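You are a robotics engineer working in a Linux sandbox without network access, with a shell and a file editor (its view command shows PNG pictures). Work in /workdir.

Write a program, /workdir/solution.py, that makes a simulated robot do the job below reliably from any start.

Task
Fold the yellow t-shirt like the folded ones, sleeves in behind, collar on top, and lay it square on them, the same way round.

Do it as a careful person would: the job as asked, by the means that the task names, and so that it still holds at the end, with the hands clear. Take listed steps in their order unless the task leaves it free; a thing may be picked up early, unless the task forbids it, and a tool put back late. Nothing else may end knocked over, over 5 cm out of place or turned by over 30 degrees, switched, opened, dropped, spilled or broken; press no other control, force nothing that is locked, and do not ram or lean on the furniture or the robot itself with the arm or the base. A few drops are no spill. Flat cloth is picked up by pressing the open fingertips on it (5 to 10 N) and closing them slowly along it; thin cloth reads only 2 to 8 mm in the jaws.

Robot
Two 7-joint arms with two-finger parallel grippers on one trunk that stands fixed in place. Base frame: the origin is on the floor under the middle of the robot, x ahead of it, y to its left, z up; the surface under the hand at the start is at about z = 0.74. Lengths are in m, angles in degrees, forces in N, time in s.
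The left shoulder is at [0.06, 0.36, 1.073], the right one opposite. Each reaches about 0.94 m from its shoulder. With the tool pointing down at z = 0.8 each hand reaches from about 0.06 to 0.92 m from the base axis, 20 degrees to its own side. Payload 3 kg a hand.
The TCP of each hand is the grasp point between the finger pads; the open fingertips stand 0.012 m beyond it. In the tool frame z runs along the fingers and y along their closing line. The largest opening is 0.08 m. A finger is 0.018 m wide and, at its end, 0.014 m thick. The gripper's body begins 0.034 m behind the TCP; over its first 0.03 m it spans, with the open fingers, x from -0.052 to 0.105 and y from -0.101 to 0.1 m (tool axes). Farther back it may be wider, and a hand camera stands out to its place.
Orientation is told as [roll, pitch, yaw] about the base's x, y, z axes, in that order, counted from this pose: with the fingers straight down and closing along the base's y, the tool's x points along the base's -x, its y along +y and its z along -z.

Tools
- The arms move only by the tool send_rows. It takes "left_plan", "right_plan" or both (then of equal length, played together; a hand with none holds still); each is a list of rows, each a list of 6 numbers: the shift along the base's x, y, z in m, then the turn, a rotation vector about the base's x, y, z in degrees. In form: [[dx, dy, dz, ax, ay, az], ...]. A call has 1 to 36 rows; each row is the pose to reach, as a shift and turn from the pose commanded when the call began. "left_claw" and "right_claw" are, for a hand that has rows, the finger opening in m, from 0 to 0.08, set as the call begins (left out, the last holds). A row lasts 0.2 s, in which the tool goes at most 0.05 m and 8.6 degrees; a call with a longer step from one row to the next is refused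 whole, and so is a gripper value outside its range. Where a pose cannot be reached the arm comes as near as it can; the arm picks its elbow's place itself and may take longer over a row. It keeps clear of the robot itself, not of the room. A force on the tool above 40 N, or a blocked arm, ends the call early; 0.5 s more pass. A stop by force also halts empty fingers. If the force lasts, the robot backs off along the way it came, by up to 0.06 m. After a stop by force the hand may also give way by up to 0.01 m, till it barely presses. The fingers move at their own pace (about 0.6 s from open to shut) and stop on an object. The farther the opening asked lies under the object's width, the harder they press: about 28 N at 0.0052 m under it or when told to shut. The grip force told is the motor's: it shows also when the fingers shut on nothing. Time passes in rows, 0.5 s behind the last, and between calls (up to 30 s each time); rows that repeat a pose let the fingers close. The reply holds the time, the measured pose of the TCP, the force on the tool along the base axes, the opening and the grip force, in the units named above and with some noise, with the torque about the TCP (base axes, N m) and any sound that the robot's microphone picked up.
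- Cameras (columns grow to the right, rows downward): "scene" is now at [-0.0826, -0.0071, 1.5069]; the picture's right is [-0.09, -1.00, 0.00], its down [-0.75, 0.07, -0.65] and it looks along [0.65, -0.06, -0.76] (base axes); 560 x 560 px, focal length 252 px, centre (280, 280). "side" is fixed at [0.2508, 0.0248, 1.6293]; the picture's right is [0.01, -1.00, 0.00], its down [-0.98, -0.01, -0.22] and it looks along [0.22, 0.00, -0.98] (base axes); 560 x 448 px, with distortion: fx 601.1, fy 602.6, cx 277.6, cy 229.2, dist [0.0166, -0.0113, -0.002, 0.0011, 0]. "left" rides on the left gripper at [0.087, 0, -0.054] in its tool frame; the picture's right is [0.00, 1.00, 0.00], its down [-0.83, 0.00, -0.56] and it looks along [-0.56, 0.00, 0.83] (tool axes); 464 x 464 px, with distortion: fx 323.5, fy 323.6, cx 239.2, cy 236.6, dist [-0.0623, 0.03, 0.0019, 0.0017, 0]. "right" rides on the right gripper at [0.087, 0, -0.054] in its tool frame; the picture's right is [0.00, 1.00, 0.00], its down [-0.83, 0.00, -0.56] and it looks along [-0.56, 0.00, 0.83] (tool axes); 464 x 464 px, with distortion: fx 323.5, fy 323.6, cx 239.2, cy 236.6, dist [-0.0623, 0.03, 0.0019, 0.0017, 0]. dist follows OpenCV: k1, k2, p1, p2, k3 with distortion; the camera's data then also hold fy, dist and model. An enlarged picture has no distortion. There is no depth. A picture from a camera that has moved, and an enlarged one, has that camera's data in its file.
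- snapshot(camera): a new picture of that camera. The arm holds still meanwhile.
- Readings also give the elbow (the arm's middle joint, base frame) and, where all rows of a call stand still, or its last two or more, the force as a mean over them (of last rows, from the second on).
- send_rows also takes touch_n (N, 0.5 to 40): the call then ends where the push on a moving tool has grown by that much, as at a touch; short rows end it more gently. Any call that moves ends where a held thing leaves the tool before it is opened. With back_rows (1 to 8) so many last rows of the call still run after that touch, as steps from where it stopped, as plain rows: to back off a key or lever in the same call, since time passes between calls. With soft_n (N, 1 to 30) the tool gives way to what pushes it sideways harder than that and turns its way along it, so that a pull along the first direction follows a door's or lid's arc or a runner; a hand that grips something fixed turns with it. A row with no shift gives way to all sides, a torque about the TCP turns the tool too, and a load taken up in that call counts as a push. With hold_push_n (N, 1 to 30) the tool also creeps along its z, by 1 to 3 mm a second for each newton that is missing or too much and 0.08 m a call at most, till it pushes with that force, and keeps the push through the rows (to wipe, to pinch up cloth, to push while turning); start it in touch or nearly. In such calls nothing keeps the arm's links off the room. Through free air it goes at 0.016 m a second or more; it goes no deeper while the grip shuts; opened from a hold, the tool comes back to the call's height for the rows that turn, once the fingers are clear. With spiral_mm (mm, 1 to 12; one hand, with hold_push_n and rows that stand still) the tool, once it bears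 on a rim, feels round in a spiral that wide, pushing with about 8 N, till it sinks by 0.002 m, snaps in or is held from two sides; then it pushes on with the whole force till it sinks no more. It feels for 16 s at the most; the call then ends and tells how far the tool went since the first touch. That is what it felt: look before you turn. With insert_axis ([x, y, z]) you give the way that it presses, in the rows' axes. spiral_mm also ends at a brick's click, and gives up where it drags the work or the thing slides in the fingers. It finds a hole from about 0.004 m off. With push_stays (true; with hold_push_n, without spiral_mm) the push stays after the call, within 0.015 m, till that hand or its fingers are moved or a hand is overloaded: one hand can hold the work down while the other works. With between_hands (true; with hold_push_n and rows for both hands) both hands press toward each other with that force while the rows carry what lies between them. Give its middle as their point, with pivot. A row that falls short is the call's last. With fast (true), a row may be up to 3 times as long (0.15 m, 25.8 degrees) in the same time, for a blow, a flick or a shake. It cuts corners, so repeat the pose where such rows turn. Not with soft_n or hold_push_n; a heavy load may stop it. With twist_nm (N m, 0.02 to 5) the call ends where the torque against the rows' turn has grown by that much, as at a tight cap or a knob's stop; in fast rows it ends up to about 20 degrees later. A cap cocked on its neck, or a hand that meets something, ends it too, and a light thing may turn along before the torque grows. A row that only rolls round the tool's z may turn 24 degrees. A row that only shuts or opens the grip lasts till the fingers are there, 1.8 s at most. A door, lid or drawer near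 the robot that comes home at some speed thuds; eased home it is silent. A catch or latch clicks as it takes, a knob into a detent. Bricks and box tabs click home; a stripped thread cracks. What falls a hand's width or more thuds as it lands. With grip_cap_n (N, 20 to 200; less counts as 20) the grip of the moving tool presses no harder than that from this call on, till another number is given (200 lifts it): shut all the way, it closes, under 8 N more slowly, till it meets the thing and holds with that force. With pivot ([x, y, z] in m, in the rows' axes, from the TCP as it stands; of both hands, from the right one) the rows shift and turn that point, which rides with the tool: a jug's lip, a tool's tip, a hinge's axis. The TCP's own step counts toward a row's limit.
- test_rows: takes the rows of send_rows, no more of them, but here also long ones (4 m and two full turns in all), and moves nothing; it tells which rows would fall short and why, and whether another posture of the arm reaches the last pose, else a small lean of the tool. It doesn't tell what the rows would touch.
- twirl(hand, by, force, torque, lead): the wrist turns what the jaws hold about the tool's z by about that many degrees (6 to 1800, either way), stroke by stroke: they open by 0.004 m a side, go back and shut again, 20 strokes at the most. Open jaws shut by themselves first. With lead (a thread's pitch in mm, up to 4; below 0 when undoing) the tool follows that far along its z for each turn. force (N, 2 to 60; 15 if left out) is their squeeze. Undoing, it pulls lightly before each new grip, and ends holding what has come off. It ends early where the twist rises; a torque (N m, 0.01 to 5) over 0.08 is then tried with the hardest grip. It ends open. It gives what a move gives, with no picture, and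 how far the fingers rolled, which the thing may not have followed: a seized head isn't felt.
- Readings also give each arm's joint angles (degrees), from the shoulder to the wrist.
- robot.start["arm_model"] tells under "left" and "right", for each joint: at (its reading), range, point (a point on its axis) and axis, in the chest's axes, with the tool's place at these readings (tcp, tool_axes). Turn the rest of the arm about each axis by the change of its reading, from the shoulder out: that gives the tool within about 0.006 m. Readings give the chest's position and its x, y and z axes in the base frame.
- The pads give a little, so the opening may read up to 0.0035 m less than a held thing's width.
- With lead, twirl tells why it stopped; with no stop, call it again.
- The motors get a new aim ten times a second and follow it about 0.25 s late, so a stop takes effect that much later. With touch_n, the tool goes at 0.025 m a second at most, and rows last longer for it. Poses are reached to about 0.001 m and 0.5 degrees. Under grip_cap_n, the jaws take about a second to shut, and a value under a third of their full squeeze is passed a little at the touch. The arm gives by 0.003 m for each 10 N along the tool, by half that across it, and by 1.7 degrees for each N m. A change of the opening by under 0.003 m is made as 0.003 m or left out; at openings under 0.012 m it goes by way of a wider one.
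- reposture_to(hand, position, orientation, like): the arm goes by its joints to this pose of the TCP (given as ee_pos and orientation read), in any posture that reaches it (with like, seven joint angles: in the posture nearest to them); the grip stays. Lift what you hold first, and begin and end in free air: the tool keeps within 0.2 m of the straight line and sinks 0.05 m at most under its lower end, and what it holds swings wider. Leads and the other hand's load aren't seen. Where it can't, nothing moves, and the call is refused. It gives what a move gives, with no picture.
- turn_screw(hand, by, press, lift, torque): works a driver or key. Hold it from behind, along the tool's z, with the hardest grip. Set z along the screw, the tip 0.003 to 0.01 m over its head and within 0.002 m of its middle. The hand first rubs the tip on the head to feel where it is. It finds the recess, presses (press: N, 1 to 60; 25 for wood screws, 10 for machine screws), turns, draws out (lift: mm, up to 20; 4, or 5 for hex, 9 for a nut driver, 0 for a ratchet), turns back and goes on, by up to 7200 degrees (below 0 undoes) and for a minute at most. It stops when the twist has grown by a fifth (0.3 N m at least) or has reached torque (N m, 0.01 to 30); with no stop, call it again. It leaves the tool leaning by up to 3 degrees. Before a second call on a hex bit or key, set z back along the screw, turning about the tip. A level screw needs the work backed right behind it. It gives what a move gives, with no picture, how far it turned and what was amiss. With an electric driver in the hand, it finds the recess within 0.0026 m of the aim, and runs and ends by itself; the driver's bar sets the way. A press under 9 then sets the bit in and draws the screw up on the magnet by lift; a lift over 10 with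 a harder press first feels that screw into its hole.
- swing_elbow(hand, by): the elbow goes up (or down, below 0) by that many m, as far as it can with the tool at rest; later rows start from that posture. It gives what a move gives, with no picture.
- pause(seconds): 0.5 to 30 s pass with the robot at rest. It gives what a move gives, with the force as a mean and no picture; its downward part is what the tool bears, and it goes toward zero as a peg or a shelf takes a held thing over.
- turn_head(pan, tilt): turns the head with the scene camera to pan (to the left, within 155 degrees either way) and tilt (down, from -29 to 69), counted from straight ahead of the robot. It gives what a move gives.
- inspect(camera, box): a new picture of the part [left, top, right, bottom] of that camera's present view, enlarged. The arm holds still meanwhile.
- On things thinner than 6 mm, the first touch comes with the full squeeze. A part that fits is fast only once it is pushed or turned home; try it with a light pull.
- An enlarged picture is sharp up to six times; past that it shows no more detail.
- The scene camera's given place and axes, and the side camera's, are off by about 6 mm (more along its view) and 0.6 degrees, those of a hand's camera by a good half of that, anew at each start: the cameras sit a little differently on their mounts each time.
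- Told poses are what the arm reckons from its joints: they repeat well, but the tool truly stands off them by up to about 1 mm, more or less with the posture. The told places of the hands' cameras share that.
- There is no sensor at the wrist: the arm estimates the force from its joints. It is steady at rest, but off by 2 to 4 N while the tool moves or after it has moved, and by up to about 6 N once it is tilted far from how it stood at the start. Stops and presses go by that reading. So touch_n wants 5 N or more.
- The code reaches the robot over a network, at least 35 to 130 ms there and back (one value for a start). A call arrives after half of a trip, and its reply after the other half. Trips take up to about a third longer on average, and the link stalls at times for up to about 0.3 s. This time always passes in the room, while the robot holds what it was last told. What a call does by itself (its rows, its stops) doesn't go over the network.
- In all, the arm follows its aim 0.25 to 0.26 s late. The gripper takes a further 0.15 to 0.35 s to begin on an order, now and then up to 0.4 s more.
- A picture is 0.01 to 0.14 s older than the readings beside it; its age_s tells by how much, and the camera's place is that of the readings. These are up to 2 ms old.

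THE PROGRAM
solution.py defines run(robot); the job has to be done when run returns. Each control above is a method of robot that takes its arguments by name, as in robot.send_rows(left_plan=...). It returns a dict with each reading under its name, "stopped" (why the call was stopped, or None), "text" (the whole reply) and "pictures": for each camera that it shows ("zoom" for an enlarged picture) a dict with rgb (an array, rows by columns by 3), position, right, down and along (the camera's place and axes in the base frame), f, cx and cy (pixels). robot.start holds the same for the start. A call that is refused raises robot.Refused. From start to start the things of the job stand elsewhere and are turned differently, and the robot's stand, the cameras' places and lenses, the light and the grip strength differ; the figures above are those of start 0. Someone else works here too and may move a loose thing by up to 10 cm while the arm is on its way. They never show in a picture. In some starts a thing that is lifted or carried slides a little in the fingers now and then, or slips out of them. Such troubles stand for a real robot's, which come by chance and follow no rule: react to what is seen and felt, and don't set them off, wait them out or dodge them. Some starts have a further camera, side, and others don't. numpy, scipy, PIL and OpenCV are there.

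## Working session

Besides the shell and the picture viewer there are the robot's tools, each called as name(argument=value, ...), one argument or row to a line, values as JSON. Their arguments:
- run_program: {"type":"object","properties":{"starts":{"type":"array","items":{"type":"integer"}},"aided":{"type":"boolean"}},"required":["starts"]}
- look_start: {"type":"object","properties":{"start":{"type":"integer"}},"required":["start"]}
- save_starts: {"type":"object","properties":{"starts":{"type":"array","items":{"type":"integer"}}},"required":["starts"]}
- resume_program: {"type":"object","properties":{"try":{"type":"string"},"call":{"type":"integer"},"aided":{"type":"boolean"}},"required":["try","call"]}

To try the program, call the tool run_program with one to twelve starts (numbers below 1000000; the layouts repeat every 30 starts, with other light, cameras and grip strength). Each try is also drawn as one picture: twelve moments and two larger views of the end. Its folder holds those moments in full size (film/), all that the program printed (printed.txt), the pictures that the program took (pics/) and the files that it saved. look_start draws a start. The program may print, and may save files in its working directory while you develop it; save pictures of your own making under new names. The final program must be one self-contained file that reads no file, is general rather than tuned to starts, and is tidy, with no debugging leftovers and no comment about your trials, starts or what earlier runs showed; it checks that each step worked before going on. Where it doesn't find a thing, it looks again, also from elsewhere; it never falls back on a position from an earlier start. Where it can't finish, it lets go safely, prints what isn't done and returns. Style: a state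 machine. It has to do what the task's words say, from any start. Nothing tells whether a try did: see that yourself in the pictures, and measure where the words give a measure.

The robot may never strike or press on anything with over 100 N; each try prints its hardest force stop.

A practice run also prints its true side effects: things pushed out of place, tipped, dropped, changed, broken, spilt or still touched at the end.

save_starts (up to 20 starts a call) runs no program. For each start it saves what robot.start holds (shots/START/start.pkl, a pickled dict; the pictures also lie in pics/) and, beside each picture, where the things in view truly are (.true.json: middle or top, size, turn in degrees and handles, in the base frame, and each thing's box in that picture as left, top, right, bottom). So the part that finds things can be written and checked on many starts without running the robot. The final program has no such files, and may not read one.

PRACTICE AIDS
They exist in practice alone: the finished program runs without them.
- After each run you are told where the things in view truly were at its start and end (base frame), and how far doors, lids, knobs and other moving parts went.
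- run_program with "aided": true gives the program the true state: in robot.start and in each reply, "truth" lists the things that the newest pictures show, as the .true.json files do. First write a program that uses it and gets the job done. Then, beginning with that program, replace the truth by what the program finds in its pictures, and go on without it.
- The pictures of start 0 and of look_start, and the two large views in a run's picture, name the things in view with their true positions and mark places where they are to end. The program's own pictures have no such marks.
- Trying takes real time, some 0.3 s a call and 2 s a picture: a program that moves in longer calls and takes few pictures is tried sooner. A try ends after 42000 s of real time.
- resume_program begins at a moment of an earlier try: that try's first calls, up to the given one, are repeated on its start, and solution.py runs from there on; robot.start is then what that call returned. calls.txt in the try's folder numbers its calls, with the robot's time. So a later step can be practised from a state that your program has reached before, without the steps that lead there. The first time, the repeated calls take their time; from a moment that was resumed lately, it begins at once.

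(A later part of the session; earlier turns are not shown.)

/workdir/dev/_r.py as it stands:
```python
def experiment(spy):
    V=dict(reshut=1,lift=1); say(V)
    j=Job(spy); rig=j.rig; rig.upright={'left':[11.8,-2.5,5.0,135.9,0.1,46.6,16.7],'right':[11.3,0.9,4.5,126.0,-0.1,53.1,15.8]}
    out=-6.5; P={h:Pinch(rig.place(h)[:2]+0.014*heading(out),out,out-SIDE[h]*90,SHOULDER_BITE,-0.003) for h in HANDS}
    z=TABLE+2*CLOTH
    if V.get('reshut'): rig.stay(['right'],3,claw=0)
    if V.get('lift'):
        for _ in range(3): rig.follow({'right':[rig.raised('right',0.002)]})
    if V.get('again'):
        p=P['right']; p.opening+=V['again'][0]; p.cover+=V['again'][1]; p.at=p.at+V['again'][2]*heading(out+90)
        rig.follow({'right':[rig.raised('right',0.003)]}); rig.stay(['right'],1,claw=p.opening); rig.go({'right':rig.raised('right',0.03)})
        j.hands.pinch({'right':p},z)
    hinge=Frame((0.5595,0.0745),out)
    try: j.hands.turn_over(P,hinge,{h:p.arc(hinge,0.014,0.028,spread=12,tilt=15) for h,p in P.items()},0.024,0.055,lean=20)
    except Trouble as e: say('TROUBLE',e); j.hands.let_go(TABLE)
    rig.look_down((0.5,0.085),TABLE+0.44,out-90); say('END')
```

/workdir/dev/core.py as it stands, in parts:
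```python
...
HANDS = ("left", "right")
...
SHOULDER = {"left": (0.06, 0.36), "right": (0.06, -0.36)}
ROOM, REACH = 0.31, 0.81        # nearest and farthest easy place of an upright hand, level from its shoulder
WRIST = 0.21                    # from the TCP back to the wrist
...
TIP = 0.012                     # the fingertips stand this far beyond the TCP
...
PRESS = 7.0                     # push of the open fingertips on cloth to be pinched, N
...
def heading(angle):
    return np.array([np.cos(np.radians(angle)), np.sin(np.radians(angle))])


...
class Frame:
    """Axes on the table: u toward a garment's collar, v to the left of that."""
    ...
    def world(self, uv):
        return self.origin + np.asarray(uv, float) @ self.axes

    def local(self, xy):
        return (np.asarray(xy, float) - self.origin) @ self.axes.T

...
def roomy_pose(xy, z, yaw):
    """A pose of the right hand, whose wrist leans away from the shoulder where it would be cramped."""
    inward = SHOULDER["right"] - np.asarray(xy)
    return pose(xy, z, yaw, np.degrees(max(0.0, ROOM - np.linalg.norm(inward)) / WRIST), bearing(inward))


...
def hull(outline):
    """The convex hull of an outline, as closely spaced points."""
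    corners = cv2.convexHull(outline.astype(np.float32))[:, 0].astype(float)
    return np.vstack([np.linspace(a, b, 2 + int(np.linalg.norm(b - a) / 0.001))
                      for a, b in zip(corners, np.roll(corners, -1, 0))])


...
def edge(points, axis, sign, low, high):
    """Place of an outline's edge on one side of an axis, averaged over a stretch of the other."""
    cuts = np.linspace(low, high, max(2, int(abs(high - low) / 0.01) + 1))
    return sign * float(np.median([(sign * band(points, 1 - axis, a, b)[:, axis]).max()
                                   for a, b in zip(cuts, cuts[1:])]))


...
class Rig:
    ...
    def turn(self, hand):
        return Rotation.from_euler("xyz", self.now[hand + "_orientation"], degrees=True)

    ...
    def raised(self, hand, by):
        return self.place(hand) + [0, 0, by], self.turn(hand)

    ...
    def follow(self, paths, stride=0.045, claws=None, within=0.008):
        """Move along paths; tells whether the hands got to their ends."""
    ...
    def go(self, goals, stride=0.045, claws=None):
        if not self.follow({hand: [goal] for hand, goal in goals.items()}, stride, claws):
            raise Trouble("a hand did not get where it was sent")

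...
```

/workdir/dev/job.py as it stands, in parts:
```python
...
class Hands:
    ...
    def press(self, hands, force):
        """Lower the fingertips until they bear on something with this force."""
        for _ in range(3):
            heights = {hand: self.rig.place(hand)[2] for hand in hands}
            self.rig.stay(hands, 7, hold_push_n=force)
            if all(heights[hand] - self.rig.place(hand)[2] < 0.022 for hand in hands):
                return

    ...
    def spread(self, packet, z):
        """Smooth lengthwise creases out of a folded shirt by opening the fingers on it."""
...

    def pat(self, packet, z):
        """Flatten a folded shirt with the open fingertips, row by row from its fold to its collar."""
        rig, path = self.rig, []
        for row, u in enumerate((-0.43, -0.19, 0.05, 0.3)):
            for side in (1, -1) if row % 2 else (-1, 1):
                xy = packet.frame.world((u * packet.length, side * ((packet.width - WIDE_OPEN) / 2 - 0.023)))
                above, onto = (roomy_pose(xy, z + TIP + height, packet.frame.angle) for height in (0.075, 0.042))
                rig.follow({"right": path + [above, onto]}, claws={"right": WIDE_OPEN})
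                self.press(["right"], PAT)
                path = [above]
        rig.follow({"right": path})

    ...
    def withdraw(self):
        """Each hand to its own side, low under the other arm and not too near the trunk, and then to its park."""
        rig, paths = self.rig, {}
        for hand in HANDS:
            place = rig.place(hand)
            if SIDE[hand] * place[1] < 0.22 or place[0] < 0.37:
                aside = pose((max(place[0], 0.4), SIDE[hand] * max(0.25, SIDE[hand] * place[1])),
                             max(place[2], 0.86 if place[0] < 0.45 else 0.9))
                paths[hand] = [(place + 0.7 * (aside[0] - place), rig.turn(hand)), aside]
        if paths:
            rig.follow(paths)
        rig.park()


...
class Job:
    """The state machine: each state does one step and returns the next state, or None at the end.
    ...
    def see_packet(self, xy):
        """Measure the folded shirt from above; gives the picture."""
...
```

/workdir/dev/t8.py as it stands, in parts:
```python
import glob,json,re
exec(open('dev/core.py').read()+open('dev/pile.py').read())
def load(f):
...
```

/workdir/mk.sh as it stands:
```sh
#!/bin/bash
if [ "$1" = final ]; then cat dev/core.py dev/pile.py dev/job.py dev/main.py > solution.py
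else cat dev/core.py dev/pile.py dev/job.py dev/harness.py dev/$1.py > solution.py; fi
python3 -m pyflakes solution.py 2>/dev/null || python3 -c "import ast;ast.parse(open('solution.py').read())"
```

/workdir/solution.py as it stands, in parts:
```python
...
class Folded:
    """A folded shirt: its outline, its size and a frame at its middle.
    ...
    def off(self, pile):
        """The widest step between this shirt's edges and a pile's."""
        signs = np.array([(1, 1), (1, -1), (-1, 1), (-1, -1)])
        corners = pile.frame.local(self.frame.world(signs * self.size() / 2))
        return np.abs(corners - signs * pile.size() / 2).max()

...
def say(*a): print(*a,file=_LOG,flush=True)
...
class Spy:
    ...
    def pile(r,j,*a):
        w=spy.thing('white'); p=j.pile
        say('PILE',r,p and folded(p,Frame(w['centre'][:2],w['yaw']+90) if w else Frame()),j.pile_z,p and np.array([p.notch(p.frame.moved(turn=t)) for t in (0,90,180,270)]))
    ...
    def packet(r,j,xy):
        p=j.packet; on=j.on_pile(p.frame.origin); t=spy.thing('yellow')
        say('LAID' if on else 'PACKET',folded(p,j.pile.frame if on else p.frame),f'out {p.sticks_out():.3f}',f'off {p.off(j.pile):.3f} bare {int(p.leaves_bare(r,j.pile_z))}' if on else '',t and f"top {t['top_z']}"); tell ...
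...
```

View /workdir/pics/m.png

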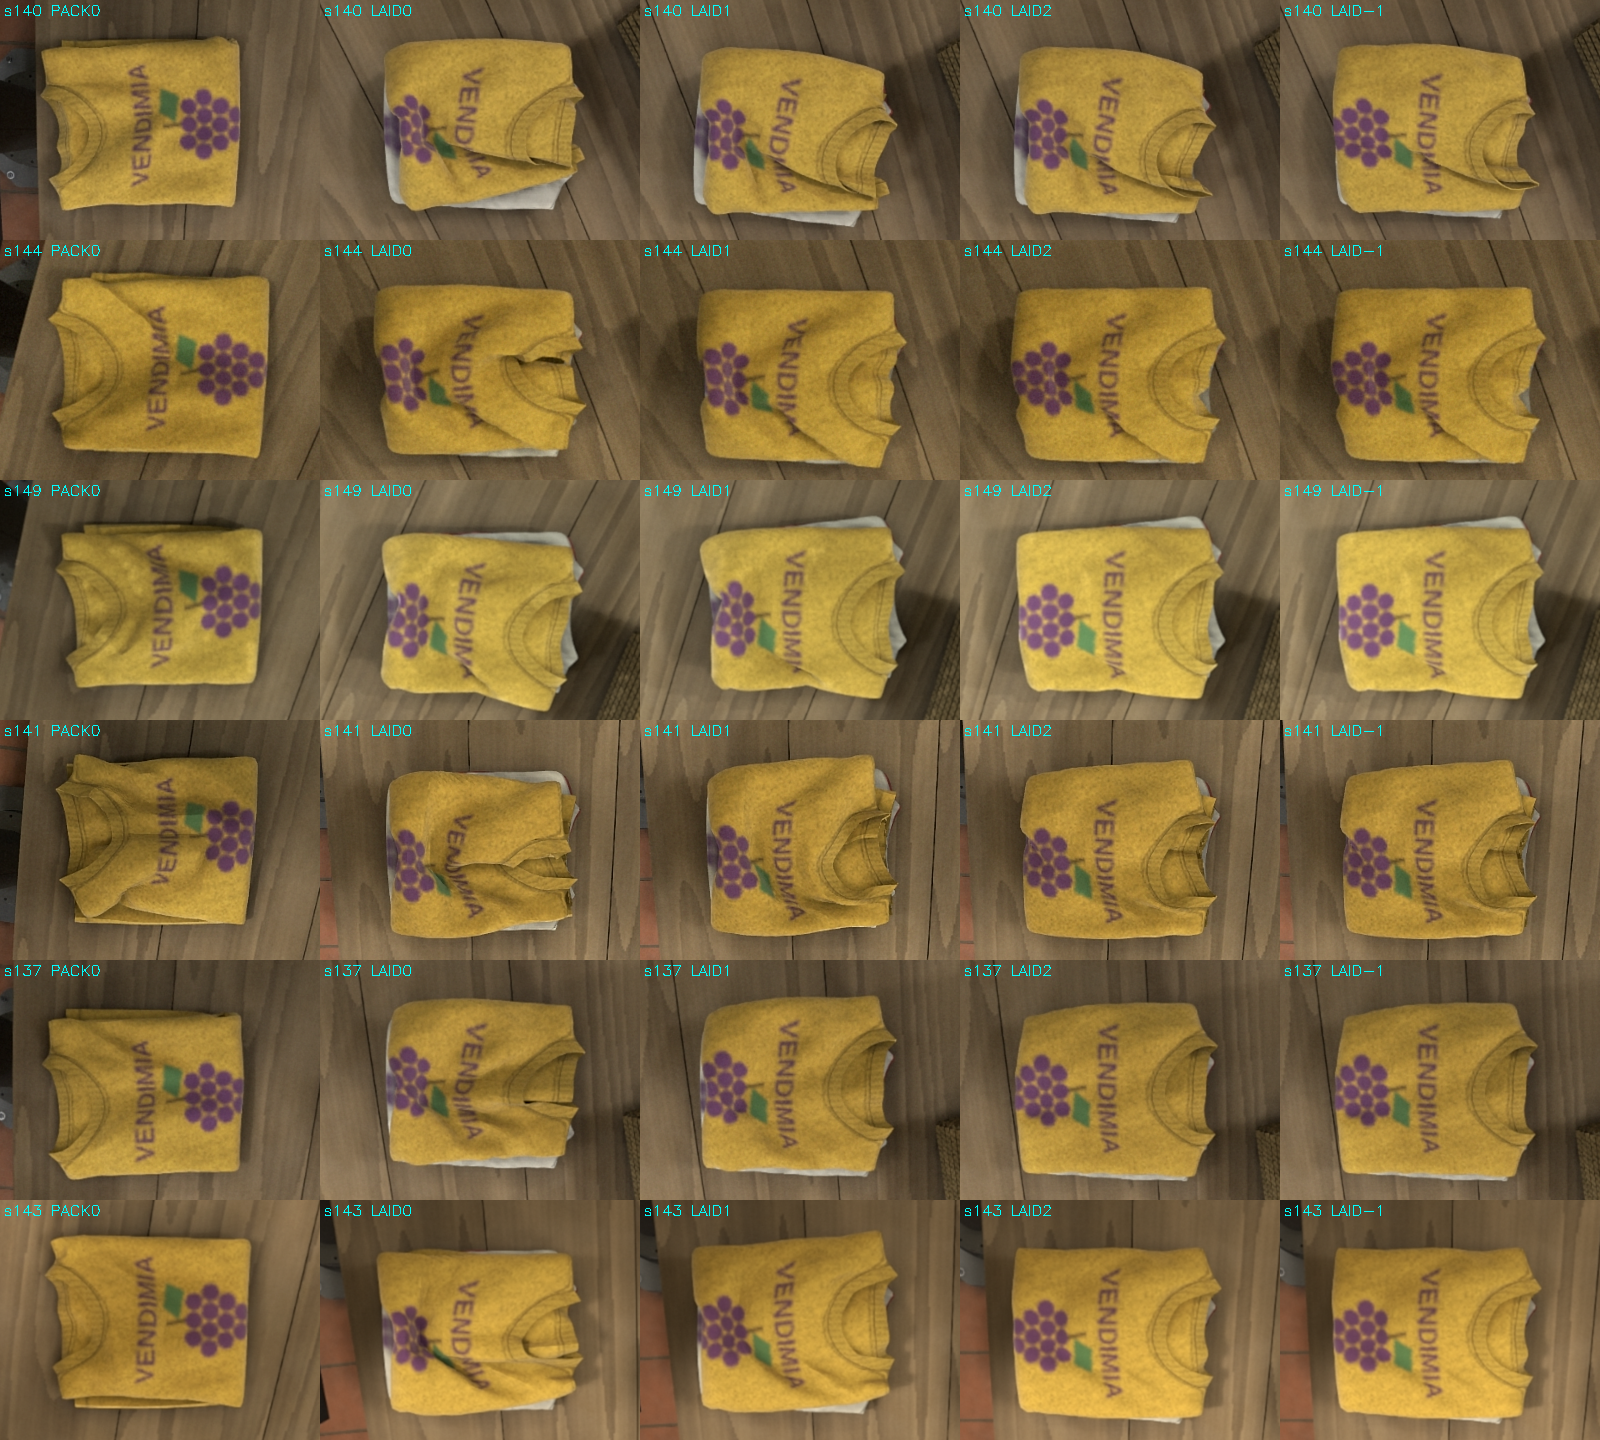

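```bash
cd /workdir; cat dev/r3.py dev/rv.sh; cat dev/r2.py; for s in 140 149 143; do echo s$s; grep -n -B3 -A1 -E '^LAID' runs/027_start$s/log.txt | cut -c1-200 | head -14; done; sed -n '/STATE smooth/,/STATE flatten/p' runs/027_start140/log.txt | cut -c1-200
```

```text
def experiment(spy):
    V=@V@; say(V)
    j=Job(spy); rig=j.rig; rig.upright={'left':[11.8,-2.5,5.0,135.9,0.1,46.6,16.7],'right':[11.3,0.9,4.5,126.0,-0.1,53.1,15.8]}
    out=-6.5; P={h:Pinch(rig.place(h)[:2]+0.014*heading(out),out,out-SIDE[h]*90,SHOULDER_BITE,-0.003) for h in HANDS}
    z=TABLE+2*CLOTH
    if V.get('reshut'): rig.stay(['right'],3,claw=0)
    if V.get('lift'):
        for _ in range(3): rig.follow({'right':[rig.raised('right',0.002)]})
    if V.get('again'):
        p=P['right']; p.opening+=V['again'][0]; p.cover+=V['again'][1]; p.at=p.at+V['again'][2]*heading(out+90)
        rig.follow({'right':[rig.raised('right',0.003)]}); rig.stay(['right'],1,claw=p.opening); rig.go({'right':rig.raised('right',0.03)})
        j.hands.pinch({'right':p},z)
    hinge=Frame((0.5595,0.0745),out)
    try: j.hands.turn_over(P,hinge,{h:p.arc(hinge,0.014,0.028,spread=12,tilt=15) for h,p in P.items()},0.024,0.055,lean=20)
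    except Trouble as e: say('TROUBLE',e); j.hands.let_go(TABLE)
    rig.look_down((0.5,0.085),TABLE+0.44,out-90); say('END')
#!/bin/bash
# rv.sh TEMPLATE "dict(...)"
python3 - "$1" "$2" <<'P'
import sys
open('/workdir/dev/_r.py','w').write(open(f'/workdir/dev/{sys.argv[1]}.py').read().replace('@V@',sys.argv[2]))
P
cd /workdir && ./mk.sh _r
def experiment(spy):
    V=dict(r=0.03,s=0.01,axle=0.10,low=0.018,climb=0.055,top=0.035,length=0.211,shift=-0.018,pile=((0.559,-0.566),-18),shots=1); V.update(@V@); say(V); globals().update(V)
    rig=Rig(spy); rig.upright={'left':[11.8,-2.5,5,135.9,0.1,46.6,16.7],'right':[11.3,0.9,4.5,126,-0.1,53.1,15.8]}
    frame=Frame(*pile); pz=0.769; rig.head_picture(); n=[0]
    def shot():
        c=rig.place('right')[:2]+0.07*heading(rig.now['right_orientation'][2]+90); n[0]+=1
        cv2.imwrite(f'top{n[0]}.png',rig.head_zoom(c+np.array([(0.03,0.03),(-0.03,-0.03)]))['rgb'][...,::-1]); w=spy.thing('white'); print(w and (w['centre'][:2],w['yaw']),end=' ')
    a0=(rig.now['right_orientation'][2]+90)%360; A0=rig.place('right')[:2]+axle*heading(a0); ap=frame.angle
    C0=A0+r*heading(a0+90); C1=frame.world((-length/2+0.05+shift+axle+s,r)); ae=bearing(C0-C1)
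    def at(C,a,z,back=0): return pose(C-r*heading(a+90)+(back-axle)*heading(a),z+TIP,a-90)
    rig.follow({'right':[at(C0,a,TABLE+low) for a in np.linspace(a0,ae,8)]},stride=0.015); shot()
    D=np.linalg.norm(C0-C1)
    rig.follow({'right':[at(C1,ae,TABLE+low+0.015,min(D,0.36)),at(C1,ae,pz+climb,min(D,0.28)),at(C1,ae,pz+climb,0.17)]},stride=0.015); shot()
    rig.follow({'right':[at(C1,ae,pz+top,0.08),at(C1,ae,pz+top)]},stride=0.015); shot()
    rig.follow({'right':[at(C1,a,pz+top) for a in np.linspace(ae,ap,12)]+[at(C1,ap,pz+0.03,-s)]},stride=0.015); shot()
    rig.stay(['right'],2,claw=0.022); rig.follow({'right':[rig.raised('right',0.04),rig.raised('right',0.1)]},stride=0.03)
    p=rig.look_down(frame.origin,1.15,frame.angle-90); cv2.imwrite(f'top9.png',p['rgb'][60:300,90:390,::-1])
    f=Folded(hull(yellow_outline(p,pz+0.022)),frame.angle); t=spy.thing('yellow'); print(folded(f,frame),t['top_z'],t['centre'][2],t['lies_open'])
s140
124-#84 send t=151.6 w=2524 | r [0.461,-0.541,0.87] [0,0,-116] Fz=-0.3 gap=24.0 g=0 E=[0.16,-0.4,1.38] 
125-#85 repo t=153.3 w=2528 | r [0.503,-0.626,1.066] [0,23,-115] Fz=-1.1 gap=24.0 g=0 E=[0.12,-0.4,1.39] 
126-#86 snapshot {'camera': 'right'}
127:LAID d=[0.01  0.014] a=6.9 0.208x0.170 fill 0.94 out 0.006 off 0.033 bare 1 None
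128-STATE smooth
--
138-#96 send t=170.7 w=3074 | r [0.592,-0.582,0.86] [0,0,-19] Fz=-0.1 gap=79.6 g=0 E=[0.23,-0.46,1.33] 
139-#97 repo t=173.4 w=3093 | r [0.525,-0.621,1.066] [0,23,-109] Fz=-1.3 gap=79.6 g=0 E=[0.14,-0.4,1.39] 
140-#98 snapshot {'camera': 'right'}
141:LAID d=[0.01  0.011] a=4.9 0.209x0.173 fill 0.94 out 0.004 off 0.025 bare 0 None
142-#99 send t=176.7 w=3101 right_=0.035 | r [0.542,-0.568,0.86] [0,0,-20] Fz=-0.2 gap=35.2 g=0 E=[0.24,-0.36,1.34] 
--
151-#108 send t=189.7 w=3581 | r [0.591,-0.586,0.859] [0,0,-21] Fz=-0.6 gap=79.9 g=0 E=[0.27,-0.36,1.32] 
152-#109 repo t=192.4 w=3611 | r [0.521,-0.623,1.066] [0,23,-111] Fz=-1.8 gap=79.9 g=0 E=[0.13,-0.41,1.39] 
s149
124-#84 send t=144.1 w=2393 | r [0.478,-0.628,0.874] [0,0,-63] Fz=-0.1 gap=24.0 g=0 E=[0.18,-0.43,1.37] 
125-#85 repo t=146.3 w=2398 | r [0.575,-0.646,1.066] [0,23,-64] Fz=-1.0 gap=24.0 g=0 E=[0.21,-0.47,1.34] 
126-#86 snapshot {'camera': 'right'}
127:LAID d=[-0.006 -0.007] a=-5.8 0.205x0.174 fill 0.97 out 0.004 off 0.023 bare 0 None
128-STATE smooth
--
138-#96 send t=161.7 w=2832 | r [0.594,-0.584,0.864] [0,0,21] Fz=-1.3 gap=79.6 g=0 E=[0.23,-0.47,1.33] 
139-#97 repo t=164.2 w=2843 | r [0.567,-0.658,1.067] [0,23,-69] Fz=0.3 gap=79.6 g=0 E=[0.2,-0.47,1.34] 
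140-#98 snapshot {'camera': 'right'}
141:LAID d=[-0.005 -0.007] a=-6.0 0.207x0.178 fill 0.97 out 0.006 off 0.022 bare 0 None
142-STATE flatten
--
161-STATE check_pile
162-#117 repo t=200.2 w=3941 | r [0.568,-0.657,1.066] [0,23,-70] Fz=-0.5 gap=79.6 g=0 E=[0.2,-0.47,1.34] 
s143
121-#82 send t=136.7 w=2030 | r [0.32,-0.379,0.872] [-10,0,-96] Fz=-0.7 gap=23.9 g=0 E=[0.03,-0.28,1.39] 
122-#83 repo t=138.4 w=2034 | r [0.392,-0.445,1.066] [0,23,-96] Fz=0.8 gap=23.9 g=0 E=[-0.02,-0.3,1.38] 
123-#84 snapshot {'camera': 'right'}
124:LAID d=[0.006 0.001] a=2.9 0.213x0.173 fill 0.96 out 0.003 off 0.015 bare 0 None
125-STATE smooth
--
135-#94 send t=153.8 w=2465 | r [0.456,-0.389,0.862] [0,0,-3] Fz=-0.2 gap=80.2 g=0 E=[0.14,-0.37,1.39] 
136-#95 repo t=155.9 w=2482 | r [0.4,-0.444,1.066] [0,23,-93] Fz=0.3 gap=80.2 g=0 E=[-0.02,-0.31,1.39] 
137-#96 snapshot {'camera': 'right'}
138:LAID d=[0.004 0.008] a=6.3 0.213x0.181 fill 0.97 out 0.002 off 0.021 bare 0 None
139-STATE flatten
--
157-STATE check_pile
158-#114 repo t=190.6 w=3532 | r [0.402,-0.438,1.066] [0,23,-90] Fz=1.3 gap=80.2 g=0 E=[-0.01,-0.32,1.39] 
STATE smooth
#87 send t=156.8 w=2536 right_=0.035 | r [0.543,-0.565,0.86] [0,0,-19] Fz=0.1 gap=35.0 g=0 E=[0.2,-0.45,1.35] 
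#88 send t=157.8 w=2558 | r [0.544,-0.565,0.82] [0,0,-19] Fz=-1.0 gap=35.0 g=0 E=[0.23,-0.46,1.33] 
#89 send t=159.7 w=2655 hold_p=7.0 | r [0.544,-0.565,0.807] [0,0,-19] Fz=5.8 gap=35.0 g=0 E=[0.23,-0.47,1.33] 
#90 send t=162.7 w=2812 right_=0.08 | r [0.544,-0.565,0.81] [0,0,-19] Fz=0.1 gap=79.6 g=0 E=[0.23,-0.47,1.33] 
#91 send t=163.7 w=2854 | r [0.543,-0.566,0.854] [0,0,-19] Fz=-0.4 gap=79.9 g=0 E=[0.21,-0.45,1.35] 
#92 send t=165.2 w=2866 right_=0.035 | r [0.592,-0.581,0.861] [0,0,-18] Fz=0.1 gap=35.2 g=0 E=[0.23,-0.46,1.33] 
#93 send t=166.0 w=2880 | r [0.593,-0.582,0.821] [0,0,-19] Fz=1.4 gap=35.2 g=0 E=[0.25,-0.47,1.31] 
#94 send t=168.0 w=2957 hold_p=7.0 | r [0.593,-0.582,0.809] [0,0,-19] Fz=3.2 gap=35.0 g=0 E=[0.26,-0.48,1.31] 
#95 send t=169.5 w=3032 right_=0.08 | r [0.593,-0.581,0.809] [0,0,-19] Fz=2.2 gap=79.4 g=0 E=[0.26,-0.48,1.31] 
#96 send t=170.7 w=3074 | r [0.592,-0.582,0.86] [0,0,-19] Fz=-0.1 gap=79.6 g=0 E=[0.23,-0.46,1.33] 
#97 repo t=173.4 w=3093 | r [0.525,-0.621,1.066] [0,23,-109] Fz=-1.3 gap=79.6 g=0 E=[0.14,-0.4,1.39] 
#98 snapshot {'camera': 'right'}
LAID d=[0.01  0.011] a=4.9 0.209x0.173 fill 0.94 out 0.004 off 0.025 bare 0 None
#99 send t=176.7 w=3101 right_=0.035 | r [0.542,-0.568,0.86] [0,0,-20] Fz=-0.2 gap=35.2 g=0 E=[0.24,-0.36,1.34] 
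#100 send t=177.5 w=3113 | r [0.543,-0.567,0.821] [0,0,-21] Fz=-0.6 gap=35.2 g=0 E=[0.27,-0.36,1.32] 
#101 send t=179.4 w=3211 hold_p=7.0 | r [0.543,-0.568,0.806] [0,0,-21] Fz=6.2 gap=35.2 g=0 E=[0.28,-0.36,1.32] 
#102 send t=182.4 w=3367 right_=0.08 | r [0.543,-0.568,0.809] [0,0,-21] Fz=0.8 gap=79.9 g=0 E=[0.28,-0.36,1.32] 
#103 send t=183.3 w=3402 | r [0.542,-0.566,0.854] [0,0,-20] Fz=-0.9 gap=80.1 g=0 E=[0.24,-0.36,1.34] 
#104 send t=184.3 w=3408 right_=0.035 | r [0.591,-0.587,0.86] [0,0,-20] Fz=-0.2 gap=34.8 g=0 E=[0.27,-0.36,1.32] 
#105 send t=185.1 w=3417 | r [0.591,-0.586,0.821] [0,0,-21] Fz=0.7 gap=34.8 g=0 E=[0.3,-0.36,1.3] 
#106 send t=187.0 w=3483 hold_p=7.0 | r [0.591,-0.587,0.805] [0,0,-21] Fz=3.0 gap=34.8 g=0 E=[0.3,-0.37,1.29] 
#107 send t=188.6 w=3544 right_=0.08 | r [0.592,-0.586,0.805] [0,0,-21] Fz=1.4 gap=79.4 g=0 E=[0.3,-0.37,1.29] 
#108 send t=189.7 w=3581 | r [0.591,-0.586,0.859] [0,0,-21] Fz=-0.6 gap=79.9 g=0 E=[0.27,-0.36,1.32] 
#109 repo t=192.4 w=3611 | r [0.521,-0.623,1.066] [0,23,-111] Fz=-1.8 gap=79.9 g=0 E=[0.13,-0.41,1.39] 
#110 snapshot {'camera': 'right'}
LAID d=[0.009 0.008] a=3.5 0.207x0.177 fill 0.94 out 0.002 off 0.023 bare 0 None
STATE flatten
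```

```bash
cd /workdir; cp dev/job.py dev/job_027.bak; cp dev/core.py dev/core_027.bak; python3 - <<'E'
import re
p='dev/job.py'; s=open(p).read()
s=s.replace('''        rig, paths = self.rig, {}
        for hand in HANDS:
            place = rig.place(hand)
''','''        rig, paths = self.rig, {}
        ahead = 0.5 - max(rig.place(hand)[0] for hand in HANDS)
        if ahead > 0.05:
            rig.follow({hand: [(rig.place(hand) + [ahead, 0, 0.04], rig.turn(hand))] for hand in HANDS})
        for hand in HANDS:
            place = rig.place(hand)
''')
s=s.replace('''    def pat(self, packet, z):''','''    def draw_out(self, frame, distance, z, force=PRESS, gap=0.04):
        """Draw a folded shirt's side out along a frame's u, by the fingertips set at its origin."""
        rig, yaw = self.rig, (frame.angle + 180) % 180 - 90 + 0 * distance
        above = roomy_pose(frame.origin, z + TIP + 0.08, yaw)
        rig.follow({"right": [above, roomy_pose(frame.origin, z + TIP + 0.04, yaw)]}, claws={"right": gap})
        self.press(["right"], force)
        rig.follow({"right": [(rig.place("right") + [*heading(frame.angle) * distance, 0], rig.turn("right"))]},
                   stride=0.005)
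        rig.go({"right": rig.raised("right", 0.05)})

    def pat(self, packet, z):''')
open(p,'w').write(s)
p='dev/core.py'; s=open(p).read()
s=s.replace("ROOM, REACH = 0.31, 0.81 ","ROOM, REACH = 0.31, 0.79 ")
open(p,'w').write(s)
E
cat > dev/r4.py <<'E'
def experiment(spy):
    V=dict(pile=((0.529,-0.573),-25.6),z=0.768,steps='d',u=0.04,inset=0.018,force=7,gap=0.04,least=0.01,more=0.0); V.update(@V@); say(V)
    j=Job(spy); rig=j.rig; rig.upright={'left':[11.8,-2.5,5.0,135.9,0.1,46.6,16.7],'right':[11.3,0.9,4.5,126.0,-0.1,53.1,15.8]}
    f=Frame(*V['pile']); j.pile=Folded(hull(f.world(np.array([(1,1),(1,-1),(-1,-1),(-1,1)])*[0.1115,0.091])),f.angle); j.pile_z=V['z']; j.collar=f.angle
    def short(side,u):
        return j.pile.width/2-side*edge(j.pile.frame.local(j.packet.outline),1,side,u-0.03,u+0.03)
    def see():
        j.see_packet(f.origin); s=[[round(short(s,u),3) for u in (-0.05,0.05)] for s in (1,-1)]; say('SHORTS',s); print(f'{j.packet.width:.3f} off {j.packet.off(j.pile):.3f}',s,end=' | ')
    see()
    for c in V['steps']:
        if c=='s': j.hands.spread(j.packet,j.pile_z)
        if c=='p': j.hands.pat(j.packet,j.pile_z)
        if c=='d':
            side=max((1,-1),key=lambda s:short(s,0.05)); d=short(side,0.05)
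            if d>V['least']:
                at=Frame(f.world((V['u'],side*(j.pile.width/2-d-V['inset']))),f.angle+side*90)
                j.hands.draw_out(at,d+V['more'],j.pile_z,V['force'],V['gap'])
        see()
E
python3 - <<'E'
p='/workdir/dev/job.py'; s=open(p).read()
s=s.replace("(frame.angle + 180) % 180 - 90 + 0 * distance","frame.angle % 180 - 180")
open(p,'w').write(s)
E
dev/rv.sh r4 "dict(steps='dsd')"; grep -n "frame.angle % 180" solution.py
```

```text
737:        rig, yaw = self.rig, frame.angle % 180 - 180
```

resume_program(
  try="027_start140",
  call=85,
)

```text
start 140: the program ran to its end; ended at 189 s after 26 calls; force stops 0; side effects: none; picture: runs/028_start140/film.png
truly, at the start (base frame, m): yellow t-shirt middle [0.492, -0.006, 0.742], its own corners (two of the hem, then the upper outer ends) [[0.269, -0.185, 0.742], [0.252, 0.148, 0.742], [0.594, 0.251, 0.743], [0.62, -0.253, 0.743]], the middle of its top edge [0.695, 0.004, 0.742], 100% lying open; folded white t-shirt middle [0.529, -0.578, 0.771], turned -116.0 degrees; folded red t-shirt middle [0.537, -0.574, 0.75], turned -119.0 degrees
truly, at the end (base frame, m): yellow t-shirt middle [0.527, -0.569, 0.796], its own corners (two of the hem, then the upper outer ends) [[0.619, -0.587, 0.803], [0.598, -0.618, 0.8], [0.573, -0.527, 0.803], [0.542, -0.495, 0.789]], the middle of its top edge [0.612, -0.624, 0.804], 24% lying open; folded white t-shirt middle [0.529, -0.578, 0.771], turned -116.0 degrees; folded red t-shirt middle [0.537, -0.574, 0.75], turned -119.0 degrees; linen basket middle [0.835, -0.67, 0.785], turned -82.0 degrees
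0.169 off 0.032 [[-0.003, -0.004], [0.006, 0.028]] | 0.179 off 0.026 [[-0.0, -0.002], [0.002, 0.013]] | 0.180 off 0.026 [[-0.002, -0.005], [0.003, 0.014]] | 0.183 off 0.024 [[0.0, -0.004], [0.001, 0.005]] |
```

```bash
cd /workdir; cat > dev/seq.py <<'E'
"""seq.py DIR... : all right-hand pictures of resumed tries, a row each"""
import sys,glob,cv2,numpy as np
rows=[]
for d in sys.argv[1:]:
    ims=[]
    for f in sorted(glob.glob(f'runs/{d}/pics/*right.png'))[1:]:
        im=cv2.imread(f)[40:280,80:400]; g=min(2.0,max(1,190/np.percentile(im[...,2],97))); ims.append(np.clip(im*g,0,255).astype('u1'))
    rows.append(ims[-5:])
n=max(map(len,rows)); cv2.imwrite('pics/m.png',np.vstack([np.hstack(r+[r[0]*0]*(n-len(r))) for r in rows]))
E
ls runs/028_start140/pics; python3 dev/seq.py 028_start140; cut -c1-170 runs/028_start140/log.txt
```

```text
108_right.json
108_right.png
115_right.json
115_right.png
129_right.json
129_right.png
136_right.json
136_right.png
{'pile': ((0.529, -0.573), -25.6), 'z': 0.768, 'steps': 'dsd', 'u': 0.04, 'inset': 0.018, 'force': 7, 'gap': 0.04, 'least': 0.01, 'more': 0.0}
#1 repo t=154.5 w=1 | r [0.503,-0.627,1.066] [0,23,-116] Fz=-1.0 gap=24.0 g=0 E=[0.12,-0.4,1.39] 
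#2 snapshot {'camera': 'right'}
LAID d=[0.009 0.013] a=6.9 0.208x0.169 fill 0.94 out 0.006 off 0.032 bare 1 None
SHORTS [[-0.003, -0.004], [0.006, 0.028]]
#3 send t=156.6 w=12 right_=0.04 | r [0.546,-0.631,0.819] [0,0,-116] Fz=-1.0 gap=40.0 g=0 E=[0.23,-0.48,1.32] 
#4 send t=158.6 w=47 hold_p=7 | r [0.546,-0.631,0.804] [0,0,-116] Fz=3.3 gap=40.0 g=0 E=[0.24,-0.48,1.31] 
#5 send t=160.3 w=88 | r [0.534,-0.655,0.803] [0,0,-116] Fz=0.8 gap=40.0 g=0 E=[0.24,-0.49,1.31] 
#6 send t=161.5 w=108 | r [0.534,-0.656,0.852] [0,0,-116] Fz=0.5 gap=40.0 g=0 E=[0.22,-0.47,1.34] 
#7 repo t=163.1 w=110 | r [0.51,-0.629,1.066] [0,23,-109] Fz=-1.6 gap=40.0 g=0 E=[0.13,-0.41,1.39] 
#8 snapshot {'camera': 'right'}
LAID d=[0.009 0.005] a=5.3 0.206x0.179 fill 0.95 out 0.003 off 0.026 bare 0 None
SHORTS [[-0.0, -0.002], [0.002, 0.013]]
#9 send t=166.4 w=115 right_=0.035 | r [0.539,-0.572,0.86] [0,0,-20] Fz=0.6 gap=35.0 g=0 E=[0.21,-0.43,1.35] 
#10 send t=167.3 w=122 | r [0.54,-0.573,0.819] [0,0,-20] Fz=0.3 gap=35.2 g=0 E=[0.24,-0.44,1.33] 
#11 send t=169.3 w=155 hold_p=7.0 | r [0.54,-0.573,0.807] [0,0,-20] Fz=4.0 gap=35.0 g=0 E=[0.24,-0.44,1.33] 
#12 send t=171.7 w=198 right_=0.08 | r [0.54,-0.573,0.809] [0,0,-20] Fz=0.9 gap=79.4 g=0 E=[0.24,-0.44,1.33] 
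#13 send t=172.7 w=212 | r [0.538,-0.571,0.856] [0,0,-20] Fz=-1.8 gap=79.6 g=0 E=[0.21,-0.43,1.35] 
#14 send t=174.2 w=216 right_=0.035 | r [0.588,-0.59,0.86] [0,0,-20] Fz=-0.3 gap=35.2 g=0 E=[0.24,-0.44,1.33] 
#15 send t=175.1 w=223 | r [0.588,-0.59,0.819] [0,0,-20] Fz=0.8 gap=35.2 g=0 E=[0.26,-0.45,1.31] 
#16 send t=177.1 w=252 hold_p=7.0 | r [0.588,-0.59,0.811] [0,0,-20] Fz=3.0 gap=35.2 g=0 E=[0.27,-0.45,1.31] 
#17 send t=178.4 w=276 right_=0.08 | r [0.588,-0.59,0.811] [0,0,-20] Fz=2.0 gap=79.9 g=0 E=[0.27,-0.45,1.31] 
#18 send t=179.4 w=292 | r [0.587,-0.59,0.86] [0,0,-20] Fz=-1.5 gap=80.1 g=0 E=[0.24,-0.44,1.33] 
#19 repo t=181.7 w=302 | r [0.508,-0.629,1.066] [0,23,-110] Fz=-0.4 gap=80.1 g=0 E=[0.13,-0.41,1.39] 
#20 snapshot {'camera': 'right'}
LAID d=[0.009 0.008] a=5.6 0.208x0.180 fill 0.95 out 0.002 off 0.026 bare 0 None
SHORTS [[-0.002, -0.005], [0.003, 0.014]]
#21 send t=183.6 w=309 right_=0.04 | r [0.54,-0.643,0.82] [0,0,-116] Fz=-0.4 gap=40.0 g=0 E=[0.25,-0.46,1.32] 
#22 send t=185.6 w=335 hold_p=7 | r [0.54,-0.644,0.802] [0,0,-116] Fz=4.4 gap=40.0 g=0 E=[0.26,-0.46,1.31] 
#23 send t=186.7 w=358 | r [0.535,-0.655,0.802] [0,0,-116] Fz=2.5 gap=40.0 g=0 E=[0.26,-0.47,1.31] 
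#24 send t=187.7 w=373 | r [0.533,-0.655,0.85] [0,0,-116] Fz=-1.0 gap=40.0 g=0 E=[0.23,-0.45,1.34] 
#25 repo t=189.3 w=376 | r [0.509,-0.63,1.066] [0,23,-110] Fz=-1.8 gap=40.0 g=0 E=[0.12,-0.41,1.39] 
#26 snapshot {'camera': 'right'}
LAID d=[0.01  0.004] a=4.2 0.209x0.183 fill 0.95 out 0.002 off 0.024 bare 0 None
SHORTS [[0.0, -0.004], [0.001, 0.005]]
```

View /workdir/pics/m.png

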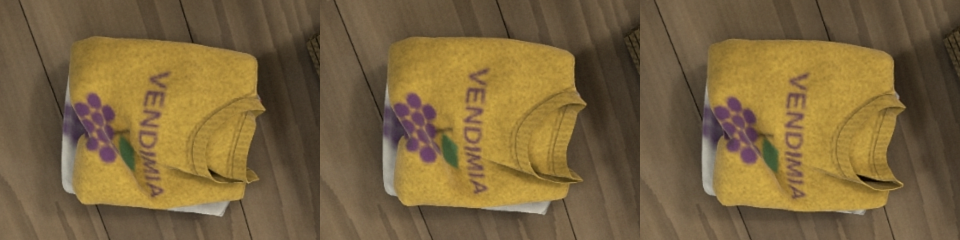

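```bash
cd /workdir; dev/rv.sh r4 "dict(steps='ddsp',u=0.055,more=0.005,least=0.012)"
```

```text
(no output)
```

resume_program(
  try="027_start140",
  call=85,
)

```text
start 140: the program ran to its end; ended at 222 s after 41 calls; force stops 0; side effects: none; picture: runs/029_start140/film.png
truly, at the start (base frame, m): yellow t-shirt middle [0.492, -0.006, 0.742], its own corners (two of the hem, then the upper outer ends) [[0.269, -0.185, 0.742], [0.252, 0.148, 0.742], [0.594, 0.251, 0.743], [0.62, -0.253, 0.743]], the middle of its top edge [0.695, 0.004, 0.742], 100% lying open; folded white t-shirt middle [0.529, -0.578, 0.771], turned -116.0 degrees; folded red t-shirt middle [0.537, -0.574, 0.75], turned -119.0 degrees
truly, at the end (base frame, m): yellow t-shirt middle [0.528, -0.567, 0.794], its own corners (two of the hem, then the upper outer ends) [[0.621, -0.579, 0.793], [0.597, -0.612, 0.792], [0.579, -0.525, 0.802], [0.543, -0.494, 0.789]], the middle of its top edge [0.615, -0.624, 0.793], 25% lying open; folded white t-shirt middle [0.529, -0.578, 0.771], turned -116.0 degrees; folded red t-shirt middle [0.537, -0.574, 0.75], turned -119.0 degrees; linen basket middle [0.835, -0.67, 0.785], turned -82.0 degrees
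0.169 off 0.033 [[-0.004, -0.004], [0.006, 0.028]] | 0.179 off 0.025 [[-0.001, -0.002], [0.003, 0.011]] | 0.179 off 0.025 [[-0.0, -0.003], [0.003, 0.011]] | 0.180 off 0.025 [[-0.002, -0.005], [0.003, 0.011]] | 0.182 off 0.019 [[-0.003, -0.009], [0.004, 0.012]] |
```

```bash
cd /workdir; sed -i 's/)\[1:\]:/):/' dev/seq.py; python3 dev/seq.py 029_start140; grep -E 'LAID|SHORT|!!' runs/029_start140/log.txt
```

```text
LAID d=[0.01  0.013] a=7.0 0.207x0.169 fill 0.94 out 0.006 off 0.033 bare 1 None
SHORTS [[-0.004, -0.004], [0.006, 0.028]]
LAID d=[0.009 0.005] a=4.8 0.207x0.179 fill 0.95 out 0.002 off 0.025 bare 0 None
SHORTS [[-0.001, -0.002], [0.003, 0.011]]
LAID d=[0.01  0.005] a=4.8 0.208x0.179 fill 0.95 out 0.002 off 0.025 bare 0 None
SHORTS [[-0.0, -0.003], [0.003, 0.011]]
LAID d=[0.009 0.007] a=5.0 0.207x0.180 fill 0.95 out 0.001 off 0.025 bare 0 None
SHORTS [[-0.002, -0.005], [0.003, 0.011]]
LAID d=[0.004 0.008] a=5.4 0.217x0.182 fill 0.95 out 0.001 off 0.019 bare 0 None
SHORTS [[-0.003, -0.009], [0.004, 0.012]]
```

View /workdir/pics/m.png

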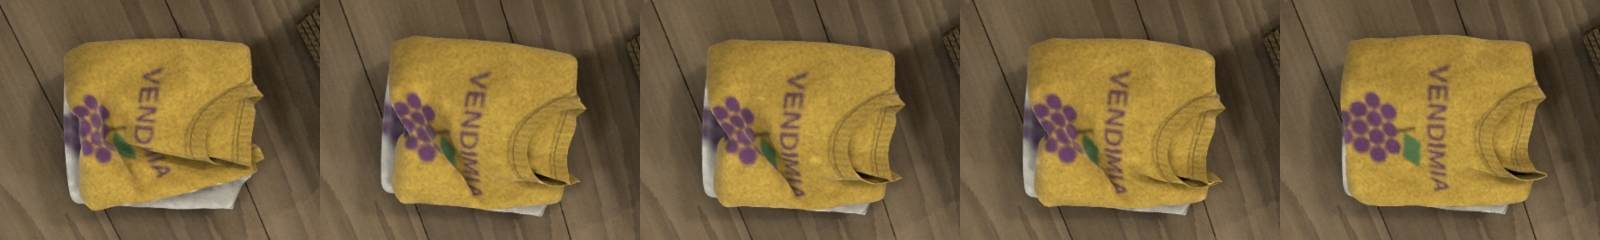

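```bash
cd /workdir; dev/rv.sh r4 "dict(pile=((0.548,-0.593),26.4),z=0.772,steps='dsdp',u=0.05,more=0.005,least=0.01)"
```

```text
(no output)
```

resume_program(
  try="027_start149",
  call=85,
)

```text
start 149: the program ran to its end; ended at 219 s after 46 calls; force stops 0; side effects: none; picture: runs/030_start149/film.png
truly, at the start (base frame, m): yellow t-shirt middle [0.54, -0.05, 0.742], its own corners (two of the hem, then the upper outer ends) [[0.361, -0.272, 0.742], [0.272, 0.049, 0.742], [0.584, 0.224, 0.743], [0.718, -0.263, 0.743]], the middle of its top edge [0.735, 0.004, 0.742], 100% lying open; folded white t-shirt middle [0.553, -0.597, 0.771], turned -64.0 degrees; folded red t-shirt middle [0.56, -0.592, 0.75], turned -67.0 degrees
truly, at the end (base frame, m): yellow t-shirt middle [0.538, -0.607, 0.794], its own corners (two of the hem, then the upper outer ends) [[0.623, -0.558, 0.798], [0.617, -0.591, 0.798], [0.563, -0.535, 0.798], [0.512, -0.591, 0.79]], the middle of its top edge [0.638, -0.576, 0.792], 25% lying open; folded white t-shirt middle [0.553, -0.597, 0.771], turned -64.0 degrees; folded red t-shirt middle [0.56, -0.592, 0.75], turned -67.0 degrees; linen basket middle [0.835, -0.67, 0.785], turned -82.0 degrees
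0.174 off 0.023 [[0.007, 0.016], [0.002, -0.014]] | 0.176 off 0.022 [[0.006, 0.014], [0.002, -0.013]] | 0.178 off 0.020 [[0.006, 0.013], [0.002, -0.014]] | 0.178 off 0.021 [[0.005, 0.011], [0.002, -0.013]] | 0.178 off 0.023 [[0.004, 0.011], [0.003, -0.013]] |
```

```bash
cd /workdir; python3 dev/seq.py 030_start149; grep -E 'LAID|SHORT|!!' runs/030_start149/log.txt
```

```text
LAID d=[-0.005 -0.008] a=-5.9 0.207x0.174 fill 0.97 out 0.004 off 0.023 bare 0 None
SHORTS [[0.007, 0.016], [0.002, -0.014]]
LAID d=[-0.005 -0.006] a=-5.4 0.207x0.176 fill 0.97 out 0.005 off 0.022 bare 0 None
SHORTS [[0.006, 0.014], [0.002, -0.013]]
LAID d=[-0.004 -0.006] a=-5.6 0.208x0.178 fill 0.97 out 0.005 off 0.020 bare 0 None
SHORTS [[0.006, 0.013], [0.002, -0.014]]
LAID d=[-0.004 -0.005] a=-5.1 0.207x0.178 fill 0.97 out 0.005 off 0.021 bare 0 None
SHORTS [[0.005, 0.011], [0.002, -0.013]]
LAID d=[-0.007 -0.004] a=-6.8 0.214x0.178 fill 0.96 out 0.003 off 0.023 bare 0 None
SHORTS [[0.004, 0.011], [0.003, -0.013]]
```

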